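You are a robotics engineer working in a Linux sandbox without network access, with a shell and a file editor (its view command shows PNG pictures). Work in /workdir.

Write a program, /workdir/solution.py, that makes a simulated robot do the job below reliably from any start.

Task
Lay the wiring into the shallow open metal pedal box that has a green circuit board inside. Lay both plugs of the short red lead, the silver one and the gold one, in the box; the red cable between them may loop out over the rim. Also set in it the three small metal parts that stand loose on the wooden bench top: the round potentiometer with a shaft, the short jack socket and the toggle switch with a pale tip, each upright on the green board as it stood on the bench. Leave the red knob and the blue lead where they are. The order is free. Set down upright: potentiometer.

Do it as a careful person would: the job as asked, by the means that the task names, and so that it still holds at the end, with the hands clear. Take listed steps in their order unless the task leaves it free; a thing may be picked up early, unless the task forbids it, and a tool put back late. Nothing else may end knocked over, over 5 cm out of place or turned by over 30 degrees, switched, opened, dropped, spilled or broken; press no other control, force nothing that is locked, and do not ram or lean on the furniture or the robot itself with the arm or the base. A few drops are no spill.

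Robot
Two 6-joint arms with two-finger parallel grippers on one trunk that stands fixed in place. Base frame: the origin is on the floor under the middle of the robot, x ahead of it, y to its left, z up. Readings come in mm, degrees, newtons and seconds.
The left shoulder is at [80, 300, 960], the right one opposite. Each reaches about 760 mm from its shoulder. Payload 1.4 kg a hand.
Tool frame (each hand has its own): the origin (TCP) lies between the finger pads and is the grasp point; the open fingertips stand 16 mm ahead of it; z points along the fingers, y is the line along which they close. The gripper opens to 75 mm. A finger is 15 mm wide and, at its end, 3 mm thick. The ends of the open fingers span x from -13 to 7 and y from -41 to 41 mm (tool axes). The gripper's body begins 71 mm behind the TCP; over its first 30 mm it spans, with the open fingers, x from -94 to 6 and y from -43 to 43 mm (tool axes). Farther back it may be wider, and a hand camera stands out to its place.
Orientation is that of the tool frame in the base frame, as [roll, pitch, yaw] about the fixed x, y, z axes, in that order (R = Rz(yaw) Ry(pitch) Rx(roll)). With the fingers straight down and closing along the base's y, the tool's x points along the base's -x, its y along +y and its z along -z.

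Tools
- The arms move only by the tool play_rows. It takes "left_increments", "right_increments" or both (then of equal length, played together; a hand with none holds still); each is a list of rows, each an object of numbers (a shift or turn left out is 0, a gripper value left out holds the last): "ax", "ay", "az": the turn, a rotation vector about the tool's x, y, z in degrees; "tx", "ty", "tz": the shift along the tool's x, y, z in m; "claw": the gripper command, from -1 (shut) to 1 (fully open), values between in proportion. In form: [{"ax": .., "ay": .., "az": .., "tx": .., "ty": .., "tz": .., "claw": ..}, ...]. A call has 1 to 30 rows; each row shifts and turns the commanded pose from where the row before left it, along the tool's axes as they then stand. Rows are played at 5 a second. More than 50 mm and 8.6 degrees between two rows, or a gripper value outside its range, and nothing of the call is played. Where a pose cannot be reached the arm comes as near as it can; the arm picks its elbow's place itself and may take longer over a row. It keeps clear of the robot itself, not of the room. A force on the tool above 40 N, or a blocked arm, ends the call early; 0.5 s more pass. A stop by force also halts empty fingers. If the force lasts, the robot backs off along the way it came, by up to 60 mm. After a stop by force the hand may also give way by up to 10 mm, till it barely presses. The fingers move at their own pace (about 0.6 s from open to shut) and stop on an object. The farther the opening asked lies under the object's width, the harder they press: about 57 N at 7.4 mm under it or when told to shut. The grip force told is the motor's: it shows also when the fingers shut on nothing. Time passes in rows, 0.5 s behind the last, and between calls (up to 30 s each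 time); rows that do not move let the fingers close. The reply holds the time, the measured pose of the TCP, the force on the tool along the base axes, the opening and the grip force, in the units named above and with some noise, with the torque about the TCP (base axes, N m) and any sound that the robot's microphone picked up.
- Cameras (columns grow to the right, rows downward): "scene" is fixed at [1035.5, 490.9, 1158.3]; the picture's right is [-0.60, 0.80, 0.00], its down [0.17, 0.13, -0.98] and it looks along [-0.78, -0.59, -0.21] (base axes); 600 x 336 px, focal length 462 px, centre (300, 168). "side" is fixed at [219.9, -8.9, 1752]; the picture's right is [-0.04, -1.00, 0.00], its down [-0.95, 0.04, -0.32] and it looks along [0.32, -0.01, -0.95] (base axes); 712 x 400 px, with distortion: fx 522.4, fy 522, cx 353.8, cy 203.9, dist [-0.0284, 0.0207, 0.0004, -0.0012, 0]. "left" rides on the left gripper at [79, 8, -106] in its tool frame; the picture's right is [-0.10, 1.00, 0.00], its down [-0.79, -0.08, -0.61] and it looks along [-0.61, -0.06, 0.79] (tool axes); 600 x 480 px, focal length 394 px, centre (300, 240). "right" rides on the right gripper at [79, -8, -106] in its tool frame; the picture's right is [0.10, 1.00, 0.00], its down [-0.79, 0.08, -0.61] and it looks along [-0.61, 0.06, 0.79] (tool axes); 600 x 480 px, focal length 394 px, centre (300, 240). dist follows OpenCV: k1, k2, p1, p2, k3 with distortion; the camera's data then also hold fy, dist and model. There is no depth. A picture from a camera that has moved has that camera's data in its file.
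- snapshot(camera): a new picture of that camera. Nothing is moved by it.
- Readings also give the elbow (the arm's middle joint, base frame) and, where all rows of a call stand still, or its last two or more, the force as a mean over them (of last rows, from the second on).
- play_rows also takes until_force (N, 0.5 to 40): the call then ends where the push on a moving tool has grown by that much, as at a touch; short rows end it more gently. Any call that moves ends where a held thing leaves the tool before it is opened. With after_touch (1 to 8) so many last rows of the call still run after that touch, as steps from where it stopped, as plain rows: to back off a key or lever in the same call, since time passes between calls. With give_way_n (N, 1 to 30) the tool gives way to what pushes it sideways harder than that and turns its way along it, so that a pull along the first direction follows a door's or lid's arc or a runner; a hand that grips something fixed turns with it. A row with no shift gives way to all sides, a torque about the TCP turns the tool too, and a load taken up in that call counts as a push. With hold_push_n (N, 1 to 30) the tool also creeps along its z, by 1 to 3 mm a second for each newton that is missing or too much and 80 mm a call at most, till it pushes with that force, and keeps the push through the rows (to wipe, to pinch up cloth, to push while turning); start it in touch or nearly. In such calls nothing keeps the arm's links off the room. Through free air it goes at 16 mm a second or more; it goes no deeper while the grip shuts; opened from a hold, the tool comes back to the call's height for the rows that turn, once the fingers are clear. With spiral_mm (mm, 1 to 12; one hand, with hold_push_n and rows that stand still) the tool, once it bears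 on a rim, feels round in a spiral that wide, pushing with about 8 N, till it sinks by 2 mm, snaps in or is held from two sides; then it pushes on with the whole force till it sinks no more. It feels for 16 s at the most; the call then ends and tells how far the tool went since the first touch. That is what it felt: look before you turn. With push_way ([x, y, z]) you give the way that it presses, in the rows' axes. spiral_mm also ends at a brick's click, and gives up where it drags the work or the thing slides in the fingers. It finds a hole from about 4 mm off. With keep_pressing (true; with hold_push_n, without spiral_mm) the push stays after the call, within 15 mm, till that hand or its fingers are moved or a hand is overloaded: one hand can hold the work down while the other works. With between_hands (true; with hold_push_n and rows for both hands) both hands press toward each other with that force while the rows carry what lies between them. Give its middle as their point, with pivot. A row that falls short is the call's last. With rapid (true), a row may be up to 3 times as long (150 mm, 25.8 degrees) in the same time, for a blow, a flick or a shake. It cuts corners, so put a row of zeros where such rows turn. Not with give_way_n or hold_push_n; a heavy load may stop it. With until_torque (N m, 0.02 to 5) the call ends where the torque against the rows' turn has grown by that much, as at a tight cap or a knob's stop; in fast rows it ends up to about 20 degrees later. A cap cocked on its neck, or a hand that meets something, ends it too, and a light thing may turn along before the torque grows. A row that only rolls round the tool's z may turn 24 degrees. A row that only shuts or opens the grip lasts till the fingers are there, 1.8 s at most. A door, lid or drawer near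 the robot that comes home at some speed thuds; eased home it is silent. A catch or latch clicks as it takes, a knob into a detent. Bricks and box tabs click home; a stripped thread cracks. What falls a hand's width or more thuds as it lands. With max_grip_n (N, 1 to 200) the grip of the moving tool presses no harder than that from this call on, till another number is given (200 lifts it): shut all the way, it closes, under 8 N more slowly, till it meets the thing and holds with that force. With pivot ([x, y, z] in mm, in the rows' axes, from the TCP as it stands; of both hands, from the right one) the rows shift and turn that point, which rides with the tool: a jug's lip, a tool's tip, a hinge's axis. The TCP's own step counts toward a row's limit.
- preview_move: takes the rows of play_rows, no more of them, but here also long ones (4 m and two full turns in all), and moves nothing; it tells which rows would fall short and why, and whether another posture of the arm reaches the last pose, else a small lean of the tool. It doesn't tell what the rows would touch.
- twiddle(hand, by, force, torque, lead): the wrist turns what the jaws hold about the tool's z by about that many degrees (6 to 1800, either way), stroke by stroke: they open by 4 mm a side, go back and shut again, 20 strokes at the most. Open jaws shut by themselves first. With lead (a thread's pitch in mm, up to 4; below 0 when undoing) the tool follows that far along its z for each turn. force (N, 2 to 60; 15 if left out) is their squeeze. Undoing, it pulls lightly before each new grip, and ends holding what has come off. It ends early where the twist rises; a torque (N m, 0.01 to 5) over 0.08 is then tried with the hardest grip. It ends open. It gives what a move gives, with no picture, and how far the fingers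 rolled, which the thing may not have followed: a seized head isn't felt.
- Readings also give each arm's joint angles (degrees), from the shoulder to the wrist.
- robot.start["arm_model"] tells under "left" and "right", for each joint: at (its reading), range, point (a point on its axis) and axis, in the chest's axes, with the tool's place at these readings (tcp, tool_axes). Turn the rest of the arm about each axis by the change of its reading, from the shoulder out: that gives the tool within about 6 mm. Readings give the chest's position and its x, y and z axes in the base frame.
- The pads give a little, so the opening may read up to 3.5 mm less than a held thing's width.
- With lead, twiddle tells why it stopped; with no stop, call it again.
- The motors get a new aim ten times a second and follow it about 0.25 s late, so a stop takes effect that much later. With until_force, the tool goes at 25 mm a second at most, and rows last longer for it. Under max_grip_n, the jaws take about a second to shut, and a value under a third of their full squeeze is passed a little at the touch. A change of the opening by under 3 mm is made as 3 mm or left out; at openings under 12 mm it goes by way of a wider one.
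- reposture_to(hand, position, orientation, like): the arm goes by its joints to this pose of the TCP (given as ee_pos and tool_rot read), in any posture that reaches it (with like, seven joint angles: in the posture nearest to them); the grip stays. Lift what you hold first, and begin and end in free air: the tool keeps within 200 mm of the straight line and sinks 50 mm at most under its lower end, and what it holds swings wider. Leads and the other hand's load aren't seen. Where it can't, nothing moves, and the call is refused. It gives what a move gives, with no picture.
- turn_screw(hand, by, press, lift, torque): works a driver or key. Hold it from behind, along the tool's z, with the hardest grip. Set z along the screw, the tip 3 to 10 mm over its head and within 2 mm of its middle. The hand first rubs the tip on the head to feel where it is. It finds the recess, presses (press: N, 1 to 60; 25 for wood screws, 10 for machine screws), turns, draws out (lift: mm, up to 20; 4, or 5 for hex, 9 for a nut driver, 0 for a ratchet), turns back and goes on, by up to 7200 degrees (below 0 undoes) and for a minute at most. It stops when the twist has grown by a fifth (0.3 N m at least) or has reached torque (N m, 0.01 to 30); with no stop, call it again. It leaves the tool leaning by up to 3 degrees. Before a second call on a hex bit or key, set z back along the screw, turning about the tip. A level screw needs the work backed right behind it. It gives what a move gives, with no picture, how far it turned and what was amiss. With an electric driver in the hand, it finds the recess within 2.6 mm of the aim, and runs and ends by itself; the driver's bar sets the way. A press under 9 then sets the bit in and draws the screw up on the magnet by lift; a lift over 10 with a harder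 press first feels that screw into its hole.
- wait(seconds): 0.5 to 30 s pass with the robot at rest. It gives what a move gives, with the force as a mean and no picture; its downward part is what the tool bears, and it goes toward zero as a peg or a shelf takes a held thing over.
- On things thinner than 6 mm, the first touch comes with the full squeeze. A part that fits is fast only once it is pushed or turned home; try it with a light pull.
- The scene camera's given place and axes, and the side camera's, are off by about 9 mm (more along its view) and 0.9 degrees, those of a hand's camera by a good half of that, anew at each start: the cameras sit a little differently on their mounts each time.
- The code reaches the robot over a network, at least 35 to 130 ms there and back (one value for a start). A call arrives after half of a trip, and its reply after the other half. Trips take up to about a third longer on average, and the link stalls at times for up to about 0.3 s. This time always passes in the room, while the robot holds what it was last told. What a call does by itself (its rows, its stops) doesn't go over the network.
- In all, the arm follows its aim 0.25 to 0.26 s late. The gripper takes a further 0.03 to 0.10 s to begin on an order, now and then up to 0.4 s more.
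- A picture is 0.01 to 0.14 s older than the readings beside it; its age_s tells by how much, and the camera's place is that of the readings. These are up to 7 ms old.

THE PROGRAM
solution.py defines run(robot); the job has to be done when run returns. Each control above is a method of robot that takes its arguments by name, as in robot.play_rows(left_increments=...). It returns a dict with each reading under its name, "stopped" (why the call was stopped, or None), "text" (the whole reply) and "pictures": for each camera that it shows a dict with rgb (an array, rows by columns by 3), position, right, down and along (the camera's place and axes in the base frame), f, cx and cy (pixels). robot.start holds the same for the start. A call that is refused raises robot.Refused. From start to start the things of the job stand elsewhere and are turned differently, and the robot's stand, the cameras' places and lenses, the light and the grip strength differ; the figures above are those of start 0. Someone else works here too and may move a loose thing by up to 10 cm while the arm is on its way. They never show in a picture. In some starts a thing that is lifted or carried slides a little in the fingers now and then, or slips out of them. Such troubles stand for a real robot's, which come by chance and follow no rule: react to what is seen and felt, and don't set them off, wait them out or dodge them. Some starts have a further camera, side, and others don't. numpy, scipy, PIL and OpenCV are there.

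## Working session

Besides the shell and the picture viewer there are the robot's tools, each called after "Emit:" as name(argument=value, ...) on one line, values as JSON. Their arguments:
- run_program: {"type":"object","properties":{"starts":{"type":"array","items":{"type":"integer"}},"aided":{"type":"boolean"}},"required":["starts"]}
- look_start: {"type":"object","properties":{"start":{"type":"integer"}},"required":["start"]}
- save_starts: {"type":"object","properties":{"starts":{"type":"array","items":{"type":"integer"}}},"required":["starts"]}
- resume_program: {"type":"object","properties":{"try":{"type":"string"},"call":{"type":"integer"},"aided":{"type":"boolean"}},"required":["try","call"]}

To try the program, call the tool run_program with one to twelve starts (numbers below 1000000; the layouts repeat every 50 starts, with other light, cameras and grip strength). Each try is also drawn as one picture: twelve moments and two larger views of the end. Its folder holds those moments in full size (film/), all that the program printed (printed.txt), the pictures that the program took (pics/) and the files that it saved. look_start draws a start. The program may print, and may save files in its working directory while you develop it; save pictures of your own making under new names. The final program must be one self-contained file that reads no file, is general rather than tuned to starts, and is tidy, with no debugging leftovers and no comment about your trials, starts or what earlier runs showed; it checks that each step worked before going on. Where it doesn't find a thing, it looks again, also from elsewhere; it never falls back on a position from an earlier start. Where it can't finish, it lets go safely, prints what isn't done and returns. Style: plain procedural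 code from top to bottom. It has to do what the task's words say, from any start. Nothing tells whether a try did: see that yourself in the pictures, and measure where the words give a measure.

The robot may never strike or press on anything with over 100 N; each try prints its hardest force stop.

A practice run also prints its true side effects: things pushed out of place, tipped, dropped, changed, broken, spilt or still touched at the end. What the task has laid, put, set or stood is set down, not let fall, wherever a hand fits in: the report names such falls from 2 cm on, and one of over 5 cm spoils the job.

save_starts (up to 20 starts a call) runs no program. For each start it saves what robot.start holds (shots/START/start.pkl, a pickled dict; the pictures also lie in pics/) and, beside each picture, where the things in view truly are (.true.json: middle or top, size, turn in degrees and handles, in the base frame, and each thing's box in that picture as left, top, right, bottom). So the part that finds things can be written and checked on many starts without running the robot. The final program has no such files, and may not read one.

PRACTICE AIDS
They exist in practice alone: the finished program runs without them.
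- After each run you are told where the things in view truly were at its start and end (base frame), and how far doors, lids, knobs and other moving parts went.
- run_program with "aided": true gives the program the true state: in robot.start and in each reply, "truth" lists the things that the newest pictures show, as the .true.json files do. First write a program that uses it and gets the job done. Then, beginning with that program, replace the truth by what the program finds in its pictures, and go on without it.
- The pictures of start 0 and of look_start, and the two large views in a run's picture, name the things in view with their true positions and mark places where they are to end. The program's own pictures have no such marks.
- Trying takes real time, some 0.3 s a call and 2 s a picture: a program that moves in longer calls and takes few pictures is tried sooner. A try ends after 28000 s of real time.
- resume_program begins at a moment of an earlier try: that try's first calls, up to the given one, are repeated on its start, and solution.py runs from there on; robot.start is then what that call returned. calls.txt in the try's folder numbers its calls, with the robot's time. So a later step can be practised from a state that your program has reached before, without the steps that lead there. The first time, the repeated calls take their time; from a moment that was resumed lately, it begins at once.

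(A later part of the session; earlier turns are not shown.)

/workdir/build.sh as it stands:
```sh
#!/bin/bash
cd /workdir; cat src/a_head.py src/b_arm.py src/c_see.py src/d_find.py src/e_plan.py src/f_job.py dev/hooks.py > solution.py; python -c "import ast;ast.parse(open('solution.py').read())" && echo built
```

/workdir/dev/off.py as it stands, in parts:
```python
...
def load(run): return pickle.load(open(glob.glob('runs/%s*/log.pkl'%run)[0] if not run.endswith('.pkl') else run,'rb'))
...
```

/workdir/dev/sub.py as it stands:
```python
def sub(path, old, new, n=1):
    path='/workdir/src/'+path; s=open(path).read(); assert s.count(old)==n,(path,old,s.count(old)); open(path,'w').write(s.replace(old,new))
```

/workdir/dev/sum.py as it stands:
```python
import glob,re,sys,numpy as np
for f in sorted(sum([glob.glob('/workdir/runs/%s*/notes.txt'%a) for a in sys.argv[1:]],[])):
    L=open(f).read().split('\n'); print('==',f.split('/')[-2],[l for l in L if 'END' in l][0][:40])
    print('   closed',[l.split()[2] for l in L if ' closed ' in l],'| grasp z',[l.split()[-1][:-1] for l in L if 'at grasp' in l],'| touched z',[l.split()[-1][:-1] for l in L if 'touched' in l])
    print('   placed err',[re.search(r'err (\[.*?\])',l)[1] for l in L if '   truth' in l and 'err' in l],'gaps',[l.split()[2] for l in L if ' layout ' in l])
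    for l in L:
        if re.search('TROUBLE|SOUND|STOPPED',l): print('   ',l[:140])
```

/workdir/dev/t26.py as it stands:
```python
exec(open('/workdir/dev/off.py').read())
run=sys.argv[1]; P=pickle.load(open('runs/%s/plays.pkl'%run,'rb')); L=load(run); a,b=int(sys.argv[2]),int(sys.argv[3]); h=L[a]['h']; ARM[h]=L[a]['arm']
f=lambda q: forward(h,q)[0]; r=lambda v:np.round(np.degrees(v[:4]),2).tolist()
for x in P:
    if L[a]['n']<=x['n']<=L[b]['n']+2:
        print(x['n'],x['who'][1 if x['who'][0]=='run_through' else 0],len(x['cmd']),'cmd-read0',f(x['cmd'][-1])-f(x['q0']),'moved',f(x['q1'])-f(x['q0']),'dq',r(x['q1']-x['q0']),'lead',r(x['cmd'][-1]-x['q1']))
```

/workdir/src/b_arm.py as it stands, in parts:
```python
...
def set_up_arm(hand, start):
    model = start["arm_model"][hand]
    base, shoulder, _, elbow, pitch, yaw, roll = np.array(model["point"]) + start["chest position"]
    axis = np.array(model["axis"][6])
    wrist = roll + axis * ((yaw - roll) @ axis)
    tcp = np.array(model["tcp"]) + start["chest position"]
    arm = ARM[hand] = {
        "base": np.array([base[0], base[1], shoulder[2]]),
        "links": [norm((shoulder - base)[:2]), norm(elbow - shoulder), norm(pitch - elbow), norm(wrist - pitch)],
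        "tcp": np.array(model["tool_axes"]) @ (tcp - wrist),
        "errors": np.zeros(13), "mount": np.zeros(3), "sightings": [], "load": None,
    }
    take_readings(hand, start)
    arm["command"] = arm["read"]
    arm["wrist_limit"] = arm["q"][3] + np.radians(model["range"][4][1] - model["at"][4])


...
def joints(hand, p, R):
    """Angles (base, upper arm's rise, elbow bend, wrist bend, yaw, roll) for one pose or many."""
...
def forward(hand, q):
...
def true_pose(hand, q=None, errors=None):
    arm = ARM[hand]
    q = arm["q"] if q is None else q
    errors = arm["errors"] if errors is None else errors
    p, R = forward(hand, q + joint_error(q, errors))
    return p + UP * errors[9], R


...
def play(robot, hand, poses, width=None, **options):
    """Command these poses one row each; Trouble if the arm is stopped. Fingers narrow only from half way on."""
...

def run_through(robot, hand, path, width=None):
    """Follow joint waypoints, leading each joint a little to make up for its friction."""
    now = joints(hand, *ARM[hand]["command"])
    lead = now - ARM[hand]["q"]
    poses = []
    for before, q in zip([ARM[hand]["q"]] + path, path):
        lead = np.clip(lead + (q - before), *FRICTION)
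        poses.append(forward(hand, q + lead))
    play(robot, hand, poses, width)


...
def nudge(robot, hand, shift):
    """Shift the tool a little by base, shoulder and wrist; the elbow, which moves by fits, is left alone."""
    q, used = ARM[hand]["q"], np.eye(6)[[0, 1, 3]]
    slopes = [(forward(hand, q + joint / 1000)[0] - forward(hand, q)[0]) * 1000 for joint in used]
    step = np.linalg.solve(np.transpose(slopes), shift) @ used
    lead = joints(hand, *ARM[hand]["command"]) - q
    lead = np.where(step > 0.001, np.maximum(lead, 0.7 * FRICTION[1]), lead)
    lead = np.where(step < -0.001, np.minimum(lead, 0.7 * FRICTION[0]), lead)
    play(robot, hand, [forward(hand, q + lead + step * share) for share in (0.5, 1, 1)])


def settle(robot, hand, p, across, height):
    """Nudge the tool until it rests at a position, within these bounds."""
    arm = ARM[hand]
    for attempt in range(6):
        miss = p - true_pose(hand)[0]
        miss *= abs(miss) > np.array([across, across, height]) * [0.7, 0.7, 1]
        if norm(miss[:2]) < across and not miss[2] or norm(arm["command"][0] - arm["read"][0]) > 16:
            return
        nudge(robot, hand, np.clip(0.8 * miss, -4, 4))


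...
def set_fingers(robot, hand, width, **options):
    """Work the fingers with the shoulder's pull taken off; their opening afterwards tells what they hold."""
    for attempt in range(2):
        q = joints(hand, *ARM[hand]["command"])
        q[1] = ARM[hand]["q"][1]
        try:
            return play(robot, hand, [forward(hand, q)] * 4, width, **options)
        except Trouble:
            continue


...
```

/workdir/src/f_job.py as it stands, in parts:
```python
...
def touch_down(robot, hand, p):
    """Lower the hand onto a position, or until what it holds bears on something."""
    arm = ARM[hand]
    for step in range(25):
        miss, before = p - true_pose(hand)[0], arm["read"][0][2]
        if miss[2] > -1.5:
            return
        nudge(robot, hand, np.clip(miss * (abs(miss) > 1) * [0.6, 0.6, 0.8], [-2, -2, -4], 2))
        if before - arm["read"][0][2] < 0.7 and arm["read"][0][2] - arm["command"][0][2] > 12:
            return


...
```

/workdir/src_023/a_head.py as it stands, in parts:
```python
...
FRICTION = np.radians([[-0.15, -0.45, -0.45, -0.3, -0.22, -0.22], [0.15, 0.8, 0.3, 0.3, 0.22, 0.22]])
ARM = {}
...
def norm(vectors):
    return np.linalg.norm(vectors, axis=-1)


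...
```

```bash
cd /workdir && python - <<'P'
exec(open('dev/sub.py').read())
sub('f_job.py','''arm["read"][0][2] - arm["command"][0][2] > 12:''','''leads(hand)[1] < np.radians(-1.5):''')
sub('b_arm.py','''def run_through(robot, hand, path, width=None):
    """Follow joint waypoints, leading each joint a little to make up for its friction."""
    now = joints(hand, *ARM[hand]["command"])
    lead = now - ARM[hand]["q"]
    poses = []
''','''def leads(hand):
    """How far each joint's command is ahead of its reading."""
    return joints(hand, *ARM[hand]["command"]) - ARM[hand]["q"]


def run_through(robot, hand, path, width=None):
    """Follow joint waypoints, leading each joint a little to make up for its friction."""
    lead, poses = leads(hand), []
''')
sub('b_arm.py','''    lead = joints(hand, *ARM[hand]["command"]) - q
    lead = np.where(step > 0.001, np.maximum(lead, 0.7 * FRICTION[1]), lead)
''','''    lead = np.where(step > 0.001, np.maximum(leads(hand), 0.7 * FRICTION[1]), leads(hand))
''')
sub('b_arm.py','''    arm = ARM[hand]
    for attempt in range(6):
        miss = p - true_pose(hand)[0]
        miss *= abs(miss) > np.array([across, across, height]) * [0.7, 0.7, 1]
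        if norm(miss[:2]) < across and not miss[2] or norm(arm["command"][0] - arm["read"][0]) > 16:
''','''    for attempt in range(6):
        miss = p - true_pose(hand)[0]
        miss *= abs(miss) > np.array([0.7 * across, 0.7 * across, height])
        if norm(miss[:2]) < across and not miss[2] or abs(leads(hand)[:4]).max() > np.radians(1.8):
''')
sub('b_arm.py','''        q = joints(hand, *ARM[hand]["command"])
        q[1] = ARM[hand]["q"][1]
        try:
            return play(robot, hand, [forward(hand, q)] * 4, width, **options)
''','''        try:
            return play(robot, hand, [forward(hand, ARM[hand]["q"] + leads(hand) * [1, 0, 1, 1, 1, 1])] * 4, width, **options)
''')
P
./build.sh
```

```text
built
```

Emit:
run_program(starts=[58,104,125,61,62,63], aided=true)

```text
start 58: the program ran to its end; ended at 288 s after 186 calls; force stops 0; side effects: none; picture: runs/024_start58/film.png
truly, at the start (base frame, mm): red lead silver plug middle [513.0, -135.0, 867.0], turned -90.0 degrees; open pedal chassis middle [584.0, 21.0, 880.0], turned -51.0 degrees; red lead gold plug middle [513.0, -195.0, 867.0], turned 90.0 degrees; potentiometer middle [480.0, 108.0, 875.0], turned -150.0 degrees; spare jack middle [649.0, 328.0, 868.0], turned -114.0 degrees; spare toggle middle [665.0, 149.0, 880.0], turned 157.0 degrees; spare knob middle [520.0, 280.0, 867.0], turned 90.0 degrees; blue lead silver plug middle [513.0, -275.0, 867.0], turned -90.0 degrees; blue lead gold plug middle [513.0, -335.0, 867.0], turned 90.0 degrees; rechargeable battery middle [550.0, -455.0, 889.0], turned -90.0 degrees; blue lead middle [625.0, -299.0, 864.0]; rechargeable battery middle [550.0, -485.0, 889.0], turned -90.0 degrees; battery holder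 middle [550.0, -500.0, 871.0], turned -90.0 degrees; rechargeable battery middle [550.0, -515.0, 889.0], turned -90.0 degrees; red lead middle [625.0, -159.0, 864.0]; rechargeable battery middle [550.0, -545.0, 889.0], turned -90.0 degrees
truly, at the end (base frame, mm): red lead silver plug middle [587.0, 5.0, 896.0], turned 130.0 degrees; open pedal chassis middle [584.0, 21.0, 880.0], turned -51.0 degrees; red lead gold plug middle [599.0, -18.0, 895.0], turned 113.0 degrees; potentiometer middle [591.0, 48.0, 903.0], turned -151.0 degrees; spare jack middle [562.0, 22.0, 896.0], turned -134.0 degrees; spare toggle middle [558.0, 51.0, 908.0], turned 129.0 degrees; spare knob middle [520.0, 280.0, 867.0], turned 90.0 degrees; blue lead gold plug middle [513.0, -335.0, 867.0], turned 90.0 degrees; blue lead silver plug middle [513.0, -275.0, 867.0], turned -90.0 degrees; rechargeable battery middle [550.0, -455.0, 889.0], turned -90.0 degrees; rechargeable battery middle [550.0, -485.0, 889.0], turned -90.0 degrees; rechargeable battery middle [550.0, -515.0, 889.0], turned -90.0 degrees; battery holder middle [550.0, -500.0, 871.0], turned -90.0 degrees; rechargeable battery middle [550.0, -545.0, 889.0], turned -90.0 degrees; blue lead middle [625.0, -299.0, 864.0]; guitar pickup middle [540.0, -670.0, 869.0], turned -100.0 degrees
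truly, parts that move: tuner power switch turns from -12 (shut) to 12 (open) degrees: -12 at the start, -12 to -12 on the way, -12 at the end; guitar sixth string slides from 0 (shut) to 3 (open) mm: -0 at the start, -0 to -0 on the way, -0 at the end; guitar fifth string slides from 0 (shut) to 3 (open) mm: -0 at the start, -0 to -0 on the way, -0 at the end; guitar volume knob turns from 0 (shut) to 300 (open) degrees: 300 at the start, 300 to 300 on the way, 300 at the end; guitar tone knob turns from 0 (shut) to 300 (open) degrees: 300 at the start, 300 to 300 on the way, 300 at the end
The jack is in the box.
The potentiometer is in the box.
The toggle is in the box.
The silver plug is in the box.
The gold plug is in the box.

start 104: the program ran to its end; ended at 234 s after 144 calls; force stops 0; side effects: none; picture: runs/024_start104/film.png
truly, at the start (base frame, mm): red lead silver plug middle [513.0, -185.0, 867.0], turned -90.0 degrees; open pedal chassis middle [575.0, -71.0, 880.0], turned 176.0 degrees; red lead gold plug middle [513.0, -245.0, 867.0], turned 90.0 degrees; potentiometer middle [463.0, 222.0, 875.0], turned -10.0 degrees; spare jack middle [683.0, 247.0, 868.0], turned 25.0 degrees; spare toggle middle [569.0, 6.0, 880.0], turned -62.0 degrees; blue lead silver plug middle [513.0, -325.0, 867.0], turned -90.0 degrees; spare knob middle [520.0, 230.0, 867.0], turned 90.0 degrees; blue lead gold plug middle [513.0, -385.0, 867.0], turned 90.0 degrees; blue lead middle [625.0, -349.0, 864.0]; red lead middle [625.0, -209.0, 864.0]; rechargeable battery middle [550.0, -505.0, 889.0], turned -90.0 degrees; rechargeable battery middle [550.0, -535.0, 889.0], turned -90.0 degrees; battery holder middle [550.0, -550.0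, 871.0], turned -90.0 degrees; rechargeable battery middle [550.0, -565.0, 889.0], turned -90.0 degrees; rechargeable battery middle [550.0, -595.0, 889.0], turned -90.0 degrees
truly, at the end (base frame, mm): red lead silver plug middle [587.0, -72.0, 896.0], turned 115.0 degrees; open pedal chassis middle [575.0, -71.0, 880.0], turned 177.0 degrees; red lead gold plug middle [585.0, -99.0, 895.0], turned 97.0 degrees; potentiometer middle [561.0, -58.0, 903.0], turned -35.0 degrees; spare jack middle [587.0, -45.0, 896.0], turned 1.0 degrees; spare toggle middle [535.0, -76.0, 908.0], turned -92.0 degrees; blue lead gold plug middle [513.0, -385.0, 867.0], turned 90.0 degrees; blue lead silver plug middle [513.0, -325.0, 867.0], turned -90.0 degrees; spare knob middle [520.0, 230.0, 867.0], turned 90.0 degrees; rechargeable battery middle [550.0, -505.0, 889.0], turned -90.0 degrees; rechargeable battery middle [550.0, -535.0, 889.0], turned -90.0 degrees; battery holder middle [550.0, -550.0, 871.0], turned -90.0 degrees; rechargeable battery middle [550.0, -565.0, 889.0], turned -90.0 degrees; blue lead middle [625.0, -349.0, 864.0]; rechargeable battery middle [550.0, -595.0, 889.0], turned -90.0 degrees; guitar pickup middle [540.0, -720.0, 869.0], turned -100.0 degrees
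truly, parts that move: tuner power switch turns from -12 (shut) to 12 (open) degrees: -12 at the start, -12 to -12 on the way, -12 at the end; guitar sixth string slides from 0 (shut) to 3 (open) mm: -0 at the start, -0 to -0 on the way, -0 at the end; guitar fifth string slides from 0 (shut) to 3 (open) mm: -0 at the start, -0 to -0 on the way, -0 at the end; guitar volume knob turns from 0 (shut) to 300 (open) degrees: 300 at the start, 300 to 300 on the way, 300 at the end
The jack is in the box.
The potentiometer is in the box.
The toggle is in the box.
The silver plug is in the box.
The gold plug is in the box.

start 125: the program ran to its end; ended at 240 s after 158 calls; force stops 0; side effects: none; picture: runs/024_start125/film.png
truly, at the start (base frame, mm): red lead silver plug middle [513.0, -235.0, 867.0], turned -90.0 degrees; open pedal chassis middle [600.0, -120.0, 880.0], turned 180.0 degrees; red lead gold plug middle [513.0, -295.0, 867.0], turned 90.0 degrees; potentiometer middle [573.0, -38.0, 875.0], turned -122.0 degrees; spare jack middle [498.0, 34.0, 868.0], turned -63.0 degrees; spare toggle middle [693.0, 141.0, 880.0], turned 150.0 degrees; blue lead silver plug middle [513.0, -375.0, 867.0], turned -90.0 degrees; spare knob middle [520.0, 180.0, 867.0], turned 90.0 degrees; blue lead gold plug middle [513.0, -435.0, 867.0], turned 90.0 degrees; red lead middle [625.0, -259.0, 864.0]; blue lead middle [625.0, -399.0, 864.0]; rechargeable battery middle [550.0, -555.0, 889.0], turned -90.0 degrees; rechargeable battery middle [550.0, -585.0, 889.0], turned -90.0 degrees; battery holder middle [550.0, -600.0, 871.0], turned -90.0 degrees; guitar lead silver plug middle [731.0, -207.0, 867.0], turned 151.0 degrees; rechargeable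 battery middle [550.0, -615.0, 889.0], turned -90.0 degrees
truly, at the end (base frame, mm): red lead silver plug middle [613.0, -121.0, 896.0], turned 107.0 degrees; open pedal chassis middle [600.0, -121.0, 880.0], turned 180.0 degrees; red lead gold plug middle [614.0, -150.0, 895.0], turned 92.0 degrees; potentiometer middle [560.0, -118.0, 903.0], turned -132.0 degrees; spare jack middle [614.0, -95.0, 896.0], turned -76.0 degrees; spare toggle middle [589.0, -100.0, 908.0], turned 116.0 degrees; blue lead silver plug middle [513.0, -375.0, 867.0], turned -90.0 degrees; blue lead gold plug middle [513.0, -435.0, 867.0], turned 90.0 degrees; spare knob middle [520.0, 180.0, 867.0], turned 90.0 degrees; rechargeable battery middle [550.0, -555.0, 889.0], turned -90.0 degrees; rechargeable battery middle [550.0, -585.0, 889.0], turned -90.0 degrees; blue lead middle [625.0, -399.0, 864.0]; battery holder middle [550.0, -600.0, 871.0], turned -90.0 degrees; rechargeable battery middle [550.0, -615.0, 889.0], turned -90.0 degrees; rechargeable battery middle [550.0, -645.0, 889.0], turned -90.0 degrees
truly, parts that move: tuner power switch turns from -12 (shut) to 12 (open) degrees: -12 at the start, -12 to -12 on the way, -12 at the end; guitar volume knob turns from 0 (shut) to 300 (open) degrees: 300 at the start, 300 to 300 on the way, 300 at the end; guitar tone knob turns from 0 (shut) to 300 (open) degrees: 300 at the start, 300 to 300 on the way, 300 at the end; guitar sixth string slides from 0 (shut) to 3 (open) mm: -0 at the start, -0 to -0 on the way, -0 at the end
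The jack is in the box.
The potentiometer is in the box.
The toggle is in the box.
The silver plug is in the box.
The gold plug is in the box.

start 61: the program ran to its end; ended at 310 s after 197 calls; force stops 0; side effects: none; picture: runs/024_start61/film.png
truly, at the start (base frame, mm): red lead silver plug middle [463.0, -235.0, 867.0], turned -90.0 degrees; open pedal chassis middle [603.0, -80.0, 880.0], turned -86.0 degrees; red lead gold plug middle [463.0, -295.0, 867.0], turned 90.0 degrees; potentiometer middle [583.0, 105.0, 875.0], turned 142.0 degrees; spare jack middle [611.0, 165.0, 868.0], turned -84.0 degrees; spare toggle middle [638.0, 126.0, 880.0], turned -143.0 degrees; blue lead silver plug middle [463.0, -375.0, 867.0], turned -90.0 degrees; spare knob middle [470.0, 180.0, 867.0], turned 90.0 degrees; blue lead gold plug middle [463.0, -435.0, 867.0], turned 90.0 degrees; red lead middle [575.0, -259.0, 864.0]; blue lead middle [575.0, -399.0, 864.0]; rechargeable battery middle [500.0, -555.0, 889.0], turned -90.0 degrees; guitar lead silver plug middle [681.0, -207.0, 867.0], turned 151.0 degrees; rechargeable battery middle [500.0, -585.0, 889.0], turned -90.0 degrees; battery holder middle [500.0, -600.0, 871.0], turned -90.0 degrees; rechargeable battery middle [500.0, -615.0, 889.0], turned -90.0 degrees
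truly, at the end (base frame, mm): red lead silver plug middle [608.0, -92.0, 896.0], turned -97.0 degrees; open pedal chassis middle [603.0, -80.0, 880.0], turned -86.0 degrees; red lead gold plug middle [608.0, -126.0, 895.0], turned -87.0 degrees; potentiometer middle [578.0, -70.0, 903.0], turned 123.0 degrees; spare jack middle [594.0, -41.0, 896.0], turned -51.0 degrees; spare toggle middle [623.0, -46.0, 908.0], turned -158.0 degrees; blue lead silver plug middle [463.0, -375.0, 867.0], turned -90.0 degrees; blue lead gold plug middle [463.0, -435.0, 867.0], turned 90.0 degrees; rechargeable battery middle [500.0, -555.0, 889.0], turned -90.0 degrees; spare knob middle [470.0, 180.0, 867.0], turned 90.0 degrees; blue lead middle [575.0, -399.0, 864.0]; rechargeable battery middle [500.0, -585.0, 889.0], turned -90.0 degrees; battery holder middle [500.0, -600.0, 871.0], turned -90.0 degrees; rechargeable battery middle [500.0, -615.0, 889.0], turned -90.0 degrees; rechargeable battery middle [500.0, -645.0, 889.0], turned -90.0 degrees; battery tester middle [680.0, -550.0, 901.0], turned -90.0 degrees
truly, parts that move: tuner power switch turns from -12 (shut) to 12 (open) degrees: -12 at the start, -12 to -12 on the way, -12 at the end; guitar tone knob turns from 0 (shut) to 300 (open) degrees: 300 at the start, 300 to 300 on the way, 300 at the end; guitar volume knob turns from 0 (shut) to 300 (open) degrees: 300 at the start, 300 to 300 on the way, 300 at the end
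Trouble: the fingers got no proper hold of the jack
The jack is in the box.
The potentiometer is in the box.
The toggle is in the box.
The silver plug is in the box.
The gold plug is in the box.

start 62: the program ran to its end; ended at 224 s after 148 calls; force stops 0; side effects: none; picture: runs/024_start62/film.png
truly, at the start (base frame, mm): red lead silver plug middle [463.0, -185.0, 867.0], turned -90.0 degrees; open pedal chassis middle [509.0, -57.0, 880.0], turned 7.0 degrees; red lead gold plug middle [463.0, -245.0, 867.0], turned 90.0 degrees; potentiometer middle [412.0, 78.0, 875.0], turned -71.0 degrees; spare jack middle [413.0, 178.0, 868.0], turned -128.0 degrees; spare toggle middle [525.0, 112.0, 880.0], turned 174.0 degrees; blue lead silver plug middle [463.0, -325.0, 867.0], turned -90.0 degrees; spare knob middle [470.0, 230.0, 867.0], turned 90.0 degrees; blue lead gold plug middle [463.0, -385.0, 867.0], turned 90.0 degrees; blue lead middle [575.0, -349.0, 864.0]; red lead middle [575.0, -209.0, 864.0]; rechargeable battery middle [500.0, -505.0, 889.0], turned -90.0 degrees; rechargeable battery middle [500.0, -535.0, 889.0], turned -90.0 degrees; battery holder middle [500.0, -550.0, 871.0], turned -90.0 degrees; rechargeable battery middle [500.0, -565.0, 889.0], turned -90.0 degrees; rechargeable battery middle [500.0, -595.0, 889.0], turned -90.0 degrees
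truly, at the end (base frame, mm): red lead silver plug middle [500.0, -68.0, 896.0], turned 125.0 degrees; open pedal chassis middle [510.0, -60.0, 880.0], turned 6.0 degrees; red lead gold plug middle [505.0, -91.0, 896.0], turned 156.0 degrees; potentiometer middle [474.0, -42.0, 903.0], turned -79.0 degrees; spare jack middle [505.0, -36.0, 896.0], turned -147.0 degrees; spare toggle middle [530.0, -30.0, 908.0], turned 163.0 degrees; blue lead gold plug middle [463.0, -385.0, 867.0], turned 90.0 degrees; blue lead silver plug middle [463.0, -325.0, 867.0], turned -90.0 degrees; rechargeable battery middle [500.0, -505.0, 889.0], turned -90.0 degrees; spare knob middle [470.0, 230.0, 867.0], turned 90.0 degrees; rechargeable battery middle [500.0, -535.0, 889.0], turned -90.0 degrees; blue lead middle [575.0, -349.0, 864.0]; battery holder middle [500.0, -550.0, 871.0], turned -90.0 degrees; rechargeable battery middle [500.0, -565.0, 889.0], turned -90.0 degrees; rechargeable battery middle [500.0, -595.0, 889.0], turned -90.0 degrees; battery tester middle [680.0, -500.0, 901.0], turned -90.0 degrees
truly, parts that move: tuner power switch turns from -12 (shut) to 12 (open) degrees: -12 at the start, -12 to -12 on the way, -12 at the end
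The jack is in the box.
The potentiometer is in the box.
The toggle is in the box.
The silver plug is in the box.
The gold plug is in the box.

start 63: the program ran to its end; ended at 250 s after 162 calls; force stops 0; side effects: none; picture: runs/024_start63/film.png
truly, at the start (base frame, mm): red lead silver plug middle [463.0, -185.0, 867.0], turned -90.0 degrees; open pedal chassis middle [496.0, -51.0, 880.0], turned -169.0 degrees; red lead gold plug middle [463.0, -245.0, 867.0], turned 90.0 degrees; potentiometer middle [497.0, 139.0, 875.0], turned -153.0 degrees; spare jack middle [440.0, 185.0, 868.0], turned -21.0 degrees; spare toggle middle [632.0, 134.0, 880.0], turned 43.0 degrees; blue lead silver plug middle [463.0, -325.0, 867.0], turned -90.0 degrees; spare knob middle [470.0, 230.0, 867.0], turned 90.0 degrees; blue lead gold plug middle [463.0, -385.0, 867.0], turned 90.0 degrees; blue lead middle [575.0, -349.0, 864.0]; red lead middle [575.0, -209.0, 864.0]; rechargeable battery middle [500.0, -505.0, 889.0], turned -90.0 degrees; rechargeable battery middle [500.0, -535.0, 889.0], turned -90.0 degrees; battery holder middle [500.0, -550.0, 871.0], turned -90.0 degrees; rechargeable battery middle [500.0, -565.0, 889.0], turned -90.0 degrees; guitar lead silver plug middle [681.0, -157.0, 867.0], turned 151.0 degrees
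truly, at the end (base frame, mm): red lead silver plug middle [508.0, -48.0, 896.0], turned 111.0 degrees; open pedal chassis middle [496.0, -51.0, 880.0], turned -169.0 degrees; red lead gold plug middle [512.0, -74.0, 896.0], turned 80.0 degrees; potentiometer middle [480.0, -39.0, 903.0], turned 180.0 degrees; spare jack middle [501.0, -21.0, 896.0], turned -24.0 degrees; spare toggle middle [458.0, -59.0, 908.0], turned 28.0 degrees; blue lead gold plug middle [463.0, -385.0, 867.0], turned 90.0 degrees; blue lead silver plug middle [463.0, -325.0, 867.0], turned -90.0 degrees; spare knob middle [470.0, 230.0, 867.0], turned 90.0 degrees; rechargeable battery middle [500.0, -505.0, 889.0], turned -90.0 degrees; rechargeable battery middle [500.0, -535.0, 889.0], turned -90.0 degrees; battery holder middle [500.0, -550.0, 871.0], turned -90.0 degrees; rechargeable battery middle [500.0, -565.0, 889.0], turned -90.0 degrees; blue lead middle [575.0, -349.0, 864.0]; rechargeable battery middle [500.0, -595.0, 889.0], turned -90.0 degrees; battery tester middle [680.0, -500.0, 901.0], turned -90.0 degrees
truly, parts that move: tuner power switch turns from -12 (shut) to 12 (open) degrees: -12 at the start, -12 to -12 on the way, -12 at the end; guitar volume knob turns from 0 (shut) to 300 (open) degrees: 300 at the start, 300 to 300 on the way, 300 at the end; guitar tone knob turns from 0 (shut) to 300 (open) degrees: 300 at the start, 300 to 300 on the way, 300 at the end
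The jack is in the box.
The potentiometer is in the box.
The toggle is in the box.
The silver plug is in the box.
The gold plug is in the box.
```

```bash
cd /workdir; python dev/sum.py 024; grep -n "at grasp\|touched\|closed\|TROUBLE" runs/024_start61/notes.txt; cat dev/show.py
```

```text
== 024_start104 [49] END 233.9 144 cpu 18.96 ['jack', 'p
   closed ['8.0', '4.9', '6.8', '13.7', '13.7'] | grasp z ['0.3', '-0.7', '0.6', '-0.3', '0.3'] | touched z ['0.9', '0.6', '-0.8', '0.9', '-0.1']
   placed err ['[ 1.8 -1.2 -0.5]', '[ 3.  -1.2 -1.5]', '[ 2.6  0.1 -0.5]', '[ 3.4 -1.9 -1. ]', '[ 1.8 -0.8  0. ]'] gaps ['6.8', '6.7', '3.7', '4.6', '3.8']
== 024_start125 [50] END 239.7 158 cpu 18.96 ['jack', 'p
   closed ['7.7', '4.5', '6.3', '13.6', '13.6'] | grasp z ['0.4', '0.6', '-0.8', '0.8', '1.5'] | touched z ['1.5', '1.4', '1.4', '0.9', '0.8']
   placed err ['[-0.6  1.4 -1.5]', '[ 4.5 -1.  -0.5]', '[-0.8 -2.6 -0.5]', '[0.8 0.7 0. ]', '[-0.6  1.4  0. ]'] gaps ['6.4', '2.4', '3.6', '3.4', '2.5']
== 024_start58 [62] END 287.8 186 cpu 22.3 ['jack', 'po
   closed ['7.8', '5.0', '6.7', '14.0', '13.9'] | grasp z ['1.1', '', '3.5', '-0.1', '0.2', '2.3', '4.8'] | touched z ['0.6', '', '0.2', '1.1', '0.8']
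   placed err ['[ 2.5 -2.3 -0.5]', '[ 1.2 -0.9 -1.5]', '[ 3.4 -2.3 -0.5]', '[ 0.2 -0.   0. ]', '[3.1 3.7 0. ]'] gaps ['6.2', '4.3', '6.0', '4.8', '3.7']
== 024_start61 [63] END 309.6 197 cpu 25.31 ['jack', 'p
   closed ['0.0', '7.8', '4.6', '7.0', '13.3', '13.5'] | grasp z ['1.2', '-1.1', '-0.1', '0.8', '-0.9', '-0.6', '-0.1', '0.5'] | touched z ['0.4', '0.3', '0.2', '0.2', '-0.1']
   placed err ['[ 1.  -1.8 -0.5]', '[ 2.  -3.2 -1.5]', '[ 0.4  1.4 -1.5]', '[-3.1 -0.5  0. ]', '[-2.   3.7  0. ]'] gaps ['7.1', '7.1', '6.2', '5.4', '5.1', '4.6']
    [21] TROUBLE the fingers got no proper hold of the jack
== 024_start62 [46] END 223.9 148 cpu 17.83 ['jack', 'p
   closed ['7.8', '4.7', '6.4', '13.7', '13.4'] | grasp z ['-0.6', '-0.5', '-0.7', '-0.5', '-0.2'] | touched z ['-0.6', '0.2', '', '0.6', '-0.6']
   placed err ['[ 0.7 -0.2 -0.5]', '[ 0.7 -0.3 -0.5]', '[ 3.8 -2.1 -2.5]', '[-1.5  4.3  0. ]', '[-2.7 -2.2  0. ]'] gaps ['5.8', '5.8', '5.8', '5.2', '3.8']
== 024_start63 [54] END 250.0 162 cpu 19.13 ['jack', 'p
   closed ['7.8', '4.6', '6.7', '13.7', '13.7'] | grasp z ['0.2', '0.8', '0.9', '-1.2', '1.2'] | touched z ['1.1', '1.3', '0.3', '0.9', '-0.4']
   placed err ['[ 2.6 -2.  -0.5]', '[ 1.6 -2.6 -1.5]', '[ 1.7 -1.6 -0.5]', '[ 0.3  0.5 -1. ]', '[ 1.1 -0.1  0. ]'] gaps ['6.5', '3.9', '3.8', '3.6', '4.0']
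13:[20] at grasp [ 0.5 -0.   1.2]
15:[21] closed 0.0 [22.5 -0.  23.1]
16:[21] TROUBLE the fingers got no proper hold of the jack
25:[25] at grasp [-0.8  0.7 -1.1]
27:[26] closed 7.8 [12.2 -0.  22. ]
31:[27] touched [-0.4  1.2  0.4]
41:[31] at grasp [-0.1 -0.6 -0.1]
43:[32] closed 4.6 [21.4 -0.  29.1]
47:[33] touched [-0.8  0.8  0.3]
58:[37] at grasp [-0.   1.   0.8]
60:[38] at grasp [ 0.6  0.2 -0.9]
62:[39] at grasp [-0.4 -0.1 -0.6]
64:[40] closed 7.0 [25.6  0.  30. ]
68:[41] touched [-0.7  0.5  0.2]
87:[49] at grasp [ 1.  -0.1 -0.1]
89:[50] closed 13.3 [ 3.9  0.  10.5]
93:[51] touched [ 1.7 -0.3  0.2]
110:[59] at grasp [ 0.7 -0.8  0.5]
112:[60] closed 13.5 [ 3.8  0.  12.6]
116:[61] touched [ 0.2 -0.1 -0.1]
# show.py run cols size idx...   (crops around the fingertips for low views, around the box for inspections)
exec(open('/workdir/dev/off.py').read())
L=load(sys.argv[1]); cols=int(sys.argv[2]); size=int(sys.argv[3]); ims=[]
for a in sys.argv[4:]:
    half=None
    if ':' in a: a,half=a.split(':'); half=int(half)
    e=L[int(a)]; v=view_of(e); p,R=true_pose(e['h'],v['q'])
    if half==0: im=cv2.resize(v['raw'][::-1,::-1,::-1],(size,size))
    elif 'inspect_box' in e['tag'] or 'calibrate' in e['tag']: im=crop(v,WORLD['box'][0]+UP*30,half or 150,size)
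    elif 'look_at' in e['tag']: im=crop(v,v['eye']+v['R']@R.T.dot(R)@np.linalg.inv(v['axes'])@[-0.34,0,0.94]*200,half or 200,size)
    else: im=crop(v,p+R@[0,0,8]-UP*12,half or 130,size)
    ims.append(label(im,'%s %s t%.0f'%(a,e['tag'][1] if e['tag'][1]!='look_at' else e['tag'][2],e['t'])))
sheet(ims,cols)
```

```bash
cd /workdir && sed -n 1,30p runs/024_start61/notes.txt | cut -c1-170; sed -n 50,70p runs/024_start61/notes.txt | cut -c1-170; python dev/show.py 024_start61 4 360 19 20 21 22 24 25 26 27
```

```text
[10] calibrated right 10 11 None [ -0.    1.8   1.    0.2  -2.    2.    0.4   0.5  -0.5 -13.   -0.1  -0.5  -0.6] 3.67
[15] calibrated left 4 5 [4.9 0.5 5.8] [-1.  -0.4  0.1 -1.7 -2.1  0.9 -0.1  0.4  0.3  3.3 -0.7 -0.1  0.1] 4.05
[15] ===== jack 68.7 37
[16] survey [600.8  70.7 860. ] toggle [639.2 110.3 859.4] 0.55 | err [ 1.9  3.9 -0.6] tilt 0 yaw -143.0
[17] locate toggle 0 [642.8 108.2 855.7] [0. 0. 1.] 0.65 | err [ 5.5  1.8 -4.3] tilt 0 yaw -143.0
[17] survey [600.8  70.7 860. ] potentiometer [585.   90.1 859.2] 0.59 | err [ 2.8  4.2 -0.8] tilt 0 yaw 142.0
[18] locate potentiometer 0 [585.4  87.2 858.2] [0. 0. 1.] 0.61 | err [ 3.2  1.4 -1.8] tilt 0 yaw 142.0
[18] survey [600.8  70.7 860. ] jack [613.6 148.9 859.6] 0.75 | err [ 3.   3.3 -0.4] tilt 0 yaw -84.0
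[19] locate jack 0 [613.7 149.5 858.9] [0. 0. 1.] 0.76 | err [ 3.1  3.9 -1.1] tilt 0 yaw -84.0
[19] layout 7.1 [593.1 -62.2 887.5] 0
[19] grasp jack tilt 48 48 az -15 w 31.5
[20] track jack [ 2.9 -3.4 -1. ] 0.66 | err [ 6.   0.5 -2.1] tilt 0 yaw -84.0
[20] at grasp [ 0.5 -0.   1.2]
[21] track jack [-1.5 -1.8 -0.7] 0.56 | err [ 4.5 -1.3 -2.8] tilt 0 yaw -84.0
[21] closed 0.0 [22.5 -0.  23.1]
[21] TROUBLE the fingers got no proper hold of the jack
[22] box 65 True [-1.5 -1.8  0.3] [ 0.1  0.1 -0.1]
[22] ===== jack 96.4 56
[23] locate jack 0 [613.8 152.1 859.4] [0. 0. 1.] 0.75 | err [ 4.2  5.3 -0.6] tilt 0 yaw -85.0
[23] layout 7.1 [591.7 -63.8 887.5] 0
[23] grasp jack tilt 48 48 az 13 w 31.5
[24] track jack [ 3.9 -4.2 -1.6] 0.71 | err [ 8.1  1.1 -2.2] tilt 0 yaw -85.0
[24] grasp jack tilt 48 48 az -43 w 31.5
[25] track jack [-1.7 -0.9 -1.6] 0.74 | err [ 6.4  0.2 -3.8] tilt 0 yaw -85.0
[25] at grasp [-0.8  0.7 -1.1]
[26] track jack [-0.4 -0.8  1. ] 0.6 | err [ 6.  -0.6 -2.8] tilt 0 yaw -85.0
[26] closed 7.8 [12.2 -0.  22. ]
[27] load jack 1 [ 1.4  0.2 -0.4] [-0.  0.  1.] 1 0.27 7.8 | err [ 1.9 -1.2 -0.7] tilt 2 yaw -55.0
[27] box 38 True [ 1.  -0.3  0.5] [-0.5 -0.6  0.1]
[27] release jack tilt 48 az -10 miss 1
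[35] box 56 True [1.2 4.  1. ] [-0.  -0.1  2. ]
[35] inspect jack 0 [ 0.6 -0.3  0. ] 0.73 | err [ 1.4 -0.6 -0.3] tilt 0 yaw -51.0
[35] inspect potentiometer 0 [-0.2  1.8  0.1] 0.7 | err [ 2.  -1.3 -0.4] tilt 0 yaw 123.0
[35] ===== toggle 167.6 101
[36] locate toggle 0 [643.5 108.5 855.9] [0. 0. 1.] 0.63 | err [ 8.7  0.5 -4.1] tilt 0 yaw -143.0
[36] layout 5.4 [619.7 -61.7 887.5] 0
[36] grasp toggle tilt 52 52 az -18 w 29.5
[37] track toggle [ 0.9 -3.4  2.4] 0.61 | err [ 9.6 -2.9 -1.7] tilt 0 yaw -143.0
[37] at grasp [-0.   1.   0.8]
[38] track toggle [-1.2 -2.6 -0.5] 0.68 | err [ 8.4 -5.5 -2.2] tilt 0 yaw -143.0
[38] at grasp [ 0.6  0.2 -0.9]
[39] track toggle [-3.9  0.9 -0.1] 0.62 | err [ 4.5 -4.5 -2.3] tilt 0 yaw -143.0
[39] at grasp [-0.4 -0.1 -0.6]
[40] track toggle [-0.3  0.4 -0.2] 0.63 | err [ 4.2 -4.2 -2.5] tilt 0 yaw -143.0
[40] closed 7.0 [25.6  0.  30. ]
[41] load toggle 1 [-0.3  1.3 -0.1] [ 0. -0.  1.] 3 0.55 7.0 | err [-2.5 -3.9 -0.8] tilt 1 yaw -158.0
[41] box 35 False [-1.  -5.4  0.7] [-0.5  0.2 -0.8]
[41] release toggle tilt 56 az -33 miss 1
[41] touched [-0.7  0.5  0.2]
[42] load toggle 1 [-0.5  0.5 -0. ] [-0.  0.  1.] 0 0.55 7.0 | err [-2.1  2.7 -1.1] tilt 3 yaw -158.0
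[42]    truth | err [ 0.4  1.4 -1.5] tilt 3 yaw -158.0
```

View /workdir/m.png

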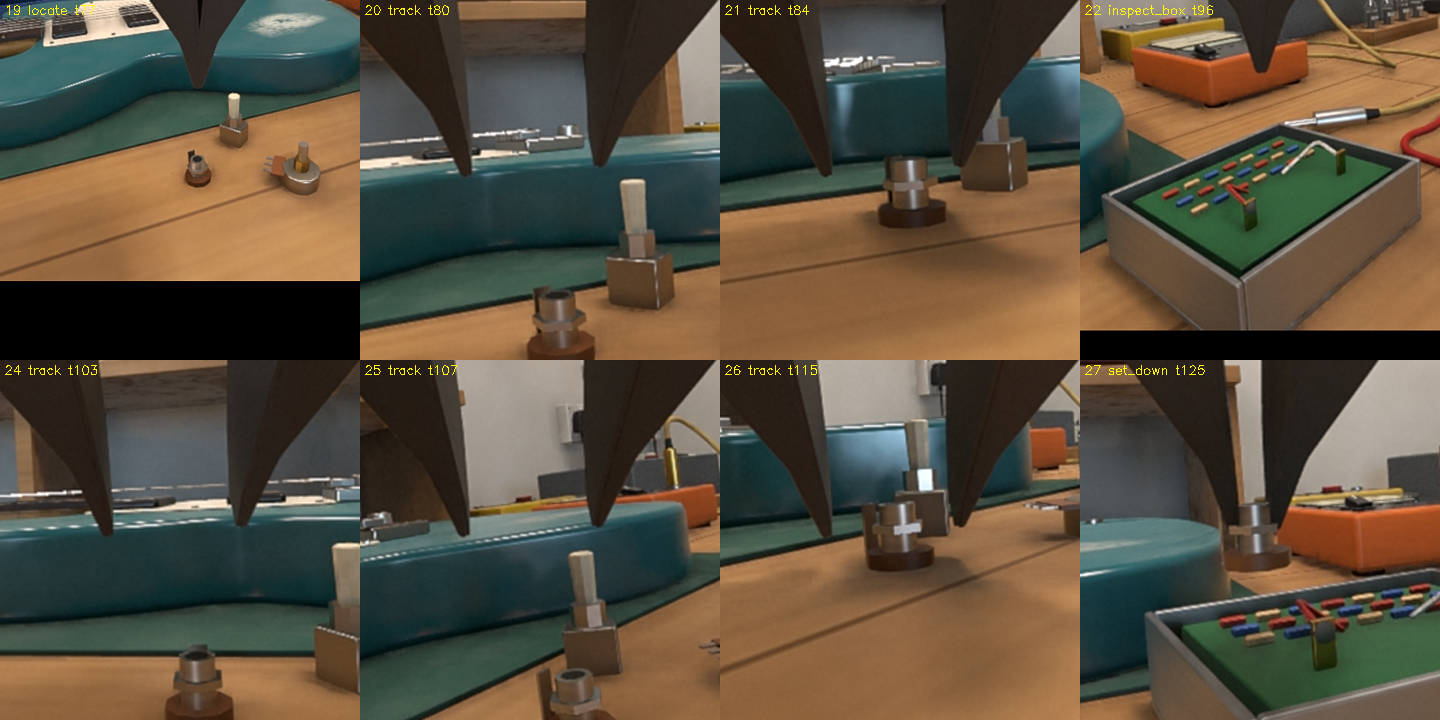

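```bash
cd /workdir && python dev/t26.py 024_start61 20 21; python dev/t26.py 024_start61 21 21; cat > dev/t28.py <<'P'
exec(open('/workdir/dev/off.py').read())
import glob
for d in sorted(sum([glob.glob('runs/%s*'%a) for a in sys.argv[1:]],[])):
    P=pickle.load(open(d+'/plays.pkl','rb')); L=load(d.split('/')[1])
    for e in L: ARM[e['h']]=e['arm']
    out=[]
    for i,x in enumerate(P):
        if x['who'][0]=='set_fingers':
            h=x['h']; f=lambda q: forward(h,q)[0]
            m=f(x['q1'])-f(x['q0'])
            if norm(m)>2.5: print(d,x['n'],x['who'][1],'prev',P[i-1]['who'][:2],'moved',m,'dq',np.round(np.degrees(x['q1']-x['q0'])[:4],2).tolist(),'lead0',np.round(np.degrees(x['c0']-x['q0'])[:4],2).tolist(),'bend',round(np.degrees(x['q0'][2])))
            out.append(round(float(norm(m)),1))
    print(d,out)
P
python dev/t28.py 024
```

```text
48 glide 10 cmd-read0 [  2.5  -4.2 -37.4] moved [  0.8  -2.8 -33.7] dq [-0.38, -4.35, -0.98, -0.36] lead [-0.11, -0.82, -0.59, -0.04]
49 nudge 3 cmd-read0 [ 2.2 -1.6 -5.8] moved [-0.1  0.1 -2. ] dq [0.04, -0.24, -0.04, 0.0] lead [-0.15, -0.88, -0.55, -0.33]
51 set_fingers 4 cmd-read0 [ 3.5 -2.   4.6] moved [ 3.4 -0.8  4.6] dq [0.01, 0.03, -0.56, -0.21] lead [-0.17, -0.03, 0.0, -0.12]
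52 set_fingers 4 cmd-read0 [ 0.1 -1.2  0.3] moved [0.1 0.  0.1] dq [0.0, -0.01, -0.05, 0.03] lead [-0.17, 0.01, 0.05, -0.15]
51 set_fingers 4 cmd-read0 [ 3.5 -2.   4.6] moved [ 3.4 -0.8  4.6] dq [0.01, 0.03, -0.56, -0.21] lead [-0.17, -0.03, 0.0, -0.12]
52 set_fingers 4 cmd-read0 [ 0.1 -1.2  0.3] moved [0.1 0.  0.1] dq [0.0, -0.01, -0.05, 0.03] lead [-0.17, 0.01, 0.05, -0.15]
runs/024_start104 42 pick_up prev ['nudge', 'settle'] moved [0.9 0.6 2.6] dq [0.07, 0.13, -0.19, 0.02] lead0 [0.16, -0.66, -0.16, -0.06] bend 44
runs/024_start104 51 let_go prev ['run_through', 'glide'] moved [-0.6 -0.3 -4.4] dq [-0.05, -0.14, 0.64, -0.57] lead0 [-0.19, 1.2, 0.72, -0.62] bend 38
runs/024_start104 70 let_go prev ['run_through', 'glide'] moved [-0.3 -0.1 -4.5] dq [-0.06, -0.08, 0.82, -0.81] lead0 [-0.07, 1.55, 1.3, -0.9] bend 41
runs/024_start104 107 pick_up prev ['nudge', 'settle'] moved [2.7 1.4 2.6] dq [0.06, 0.06, -0.16, -0.54] lead0 [-0.01, -0.82, -0.46, -0.6] bend 90
runs/024_start104 114 let_go prev ['run_through', 'glide'] moved [1.9 1.  2.5] dq [-0.06, -0.01, -0.29, -0.28] lead0 [-0.23, -0.6, -0.19, -0.47] bend 48
runs/024_start104 130 pick_up prev ['nudge', 'settle'] moved [1.9 0.2 1.8] dq [-0.04, 0.03, -0.08, -0.42] lead0 [-0.09, -1.12, -0.74, -0.17] bend 58
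runs/024_start104 [2.8, 4.5, 0.8, 4.5, 0.5, 1.2, 4.0, 3.3, 2.6, 1.9]
runs/024_start125 56 let_go prev ['nudge', 'touch_down'] moved [-1.8  1.4 -2.7] dq [0.01, 0.06, 0.27, 0.5] lead0 [0.09, -0.86, 0.26, 1.14] bend 28
runs/024_start125 88 pick_up prev ['nudge', 'settle'] moved [0.3 0.2 2.6] dq [0.01, 0.12, -0.3, 0.32] lead0 [0.25, -0.74, -0.42, 0.08] bend 43
runs/024_start125 115 pick_up prev ['run_through', 'glide'] moved [1.5 0.3 2.5] dq [-0.03, -0.02, -0.6, 0.47] lead0 [0.17, -0.7, -0.68, 0.57] bend 89
runs/024_start125 123 let_go prev ['run_through', 'glide'] moved [ 0.6  0.5 -2.9] dq [0.05, 0.11, 0.96, -1.05] lead0 [0.25, 0.46, 1.03, -1.17] bend 32
runs/024_start125 [0.9, 3.5, 1.0, 1.8, 2.6, 2.5, 2.9, 3.0, 0.2, 2.2]
runs/024_start58 82 let_go prev ['nudge', 'touch_down'] moved [-0.6  0.7 -3. ] dq [0.03, 0.07, 0.71, -0.45] lead0 [-0.03, -1.16, -0.63, 0.03] bend 39
runs/024_start58 143 let_go prev ['run_through', 'glide'] moved [ 1.4  1.3 -2.8] dq [0.04, 0.03, 1.02, -1.58] lead0 [0.07, 0.87, 0.86, -1.26] bend 37
runs/024_start58 170 pick_up prev ['run_through', 'glide'] moved [ 2.   0.7 -2. ] dq [0.01, -0.07, 0.6, -1.25] lead0 [0.15, 1.21, 2.02, -1.28] bend 27
runs/024_start58 [1.5, 0.6, 1.7, 3.1, 0.5, 0.8, 1.2, 3.4, 2.9, 1.7]
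runs/024_start61 51 pick_up prev ['nudge', 'settle'] moved [ 3.4 -0.8  4.6] dq [0.01, 0.03, -0.56, -0.21] lead0 [-0.15, -0.88, -0.55, -0.33] bend 72
runs/024_start61 98 let_go prev ['nudge', 'touch_down'] moved [0.6 0.2 2.6] dq [0.09, -0.18, -0.92, 0.74] lead0 [-0.14, -1.09, -1.19, 0.57] bend 34
runs/024_start61 132 let_go prev ['nudge', 'touch_down'] moved [ 0.5 -0.2  3.2] dq [-0.01, -0.0, -0.66, 0.55] lead0 [-0.13, -0.96, -0.6, 0.23] bend 41
runs/024_start61 193 let_go prev ['nudge', 'touch_down'] moved [1.8 1.  2.5] dq [0.06, -0.03, -0.42, -0.11] lead0 [0.14, -0.5, -0.7, 0.26] bend 40
runs/024_start61 [5.8, 0.1, 0.8, 0.6, 1.5, 2.7, 1.4, 3.2, 0.4, 1.6, 0.5, 3.2]
runs/024_start62 59 pick_up prev ['nudge', 'settle'] moved [ 2.2 -1.   2.4] dq [0.05, -0.02, -0.45, 0.03] lead0 [0.16, -0.6, -0.59, -0.18] bend 100
runs/024_start62 114 let_go prev ['nudge', 'touch_down'] moved [2.5 1.4 1.3] dq [-0.04, -0.06, -0.06, -0.7] lead0 [0.06, -0.41, 0.24, -1.15] bend 75
runs/024_start62 127 pick_up prev ['nudge', 'settle'] moved [2.4 1.  2.3] dq [0.02, 0.06, -0.1, -0.55] lead0 [-0.21, -0.71, -0.31, -0.36] bend 84
runs/024_start62 [1.1, 0.4, 3.4, 1.2, 0.6, 2.1, 0.8, 3.1, 3.5, 2.3]
runs/024_start63 71 pick_up prev ['run_through', 'glide'] moved [ 2.4 -0.2  4.1] dq [0.08, -0.05, -0.91, 0.57] lead0 [0.26, -0.75, -0.71, 0.24] bend 75
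runs/024_start63 [1.4, 0.8, 4.8, 1.2, 2.3, 0.5, 0.5, 0.2, 2.0, 0.9]
```

```bash
cd /workdir && nproc && cat > dev/t29.py <<'P'
exec(open('/workdir/dev/off.py').read())
import glob
np.set_printoptions(precision=2,linewidth=200)
def inertia(q,v):
    # q (n,3) radians: rise, bend, wrist ; returns M (n,3,3)
    r1,r2,r3,m1,m2,d=v
    a=np.stack([q[:,0],q[:,0]-q[:,1],q[:,0]-q[:,1]-q[:,2]],1); t=np.stack([-np.sin(a),np.cos(a)],-1)
    S=np.array([[1,0,0],[1,-1,0],[1,-1,-1.]])
    M=np.zeros((len(q),3,3))+np.diag([r1,r2,r3])
    for m,Ls in ((m1,[.264,0,0]),(m2,[.264,.245,0]),(1,[.264,.245,d])):
        J=np.einsum('nkc,k,kj->ncj',t,Ls,S); M+=m*np.einsum('nci,ncj->nij',J,J)
    return M
def sim(X,v,dt=0.05):
    Mv,F,b,T,delay,G=v[:6],v[6:9],v[9:12],v[12],v[13],v[14:17]
    q=X['q0'].copy(); M=inertia(np.radians((X['q0']+X['q1'])/2),Mv); Dg=np.einsum('nii->ni',M)
    w=np.zeros_like(q)
    for k in range(X['steps'].max()):
        s=np.clip((k*dt-delay)/0.2,0,X['cmd'].shape[1]-1.001); i=int(s); c=X['cmd'][:,i]*(1-(s-i))+X['cmd'][:,i+1]*(s-i)
        tau=np.einsum('nij,nj->ni',M,c-q)-b
        for it in range(6):
            for j in range(3):
                r=tau[:,j]-(M[:,j]*w).sum(1)+Dg[:,j]*w[:,j]
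                w[:,j]=np.sign(r)*np.maximum(abs(r)-F[j],0)/Dg[:,j]
        q+=w*(1-np.exp(-dt/T))*(k<X['steps'])[:,None]
    return q
def data(ds,h):
    X=[]
    for d in ds:
        P=pickle.load(open(d+'/plays.pkl','rb'))
        X+=[x for x in P if x['h']==h and (x['who'][0]!='run_through' or x['who'][1]=='glide') and len(x['cmd'])<=14 and abs(x['q1']-x['q0']).max()<0.2]
    n=max(len(x['cmd']) for x in X)+2
    return dict(q0=np.degrees([x['q0'][1:4] for x in X]),q1=np.degrees([x['q1'][1:4] for x in X]),steps=np.array([int((len(x['cmd'])*0.2+0.55)/0.05) for x in X]),
      cmd=np.degrees([np.vstack([x['c0'],x['cmd']]+[x['cmd'][-1]]*(n-1-len(x['cmd'])))[:,1:4] for x in X]),who=[x['who'][1] if x['who'][0]=='run_through' else x['who'][0] for x in X])
if __name__=='__main__':
  ds=sorted(sum([glob.glob('runs/%s*'%a) for a in sys.argv[1:]],[]))
  L=load(ds[0].split('/')[1]); print(L[0]['arm']['links'],L[0]['arm']['tcp'])
  for h in ('left','right'):
    X=data(ds,h)
    v0=np.r_[.05,.05,.02,1,1,.1,.3,.08,.02,0,0,0,.12,.15,0,0,0]
    f=least_squares(lambda v:(sim(X,np.r_[v,0,0,0])-X['q1']).ravel(),v0[:14],bounds=([0]*9+[-1]*3+[.02,0],[5,5,5,20,20,.5,5,5,5,1,1,1,2,.5]),loss='soft_l1',f_scale=0.1,diff_step=1e-2,x_scale=abs(v0[:14])+.01,max_nfev=60)
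    np.set_printoptions(precision=4); print(h,len(X['q0']),f.x); np.set_printoptions(precision=2)
    print(np.percentile(abs(f.fun.reshape(-1,3)),[50,90,100],axis=0))
P
time python dev/t29.py 024 023
```

```text
2
[np.float64(20.000249998437525), np.float64(264.03738371677605), np.float64(252.2586767586003), np.float64(74.03694012594411)] [ 43.99  -0.   166.24]
left 424 [ 1.6939  0.352   0.8328 15.1276  0.      0.      2.7531  0.1881  0.3067  0.2339 -0.096   0.1308  0.2056  0.    ]
[[0.12 0.21 0.2 ]
 [0.39 0.78 0.54]
 [0.87 1.86 1.31]]
right 307 [ 3.3757  0.323   2.1162  9.2086  0.      0.0846  3.9848  0.1993  0.9598  0.5504  0.0115 -0.2466  0.2626  0.    ]
[[0.13 0.24 0.26]
 [0.48 0.89 0.71]
 [1.18 2.62 1.82]]
real	0m15.802s
user	0m22.090s
sys	0m0.053s
```

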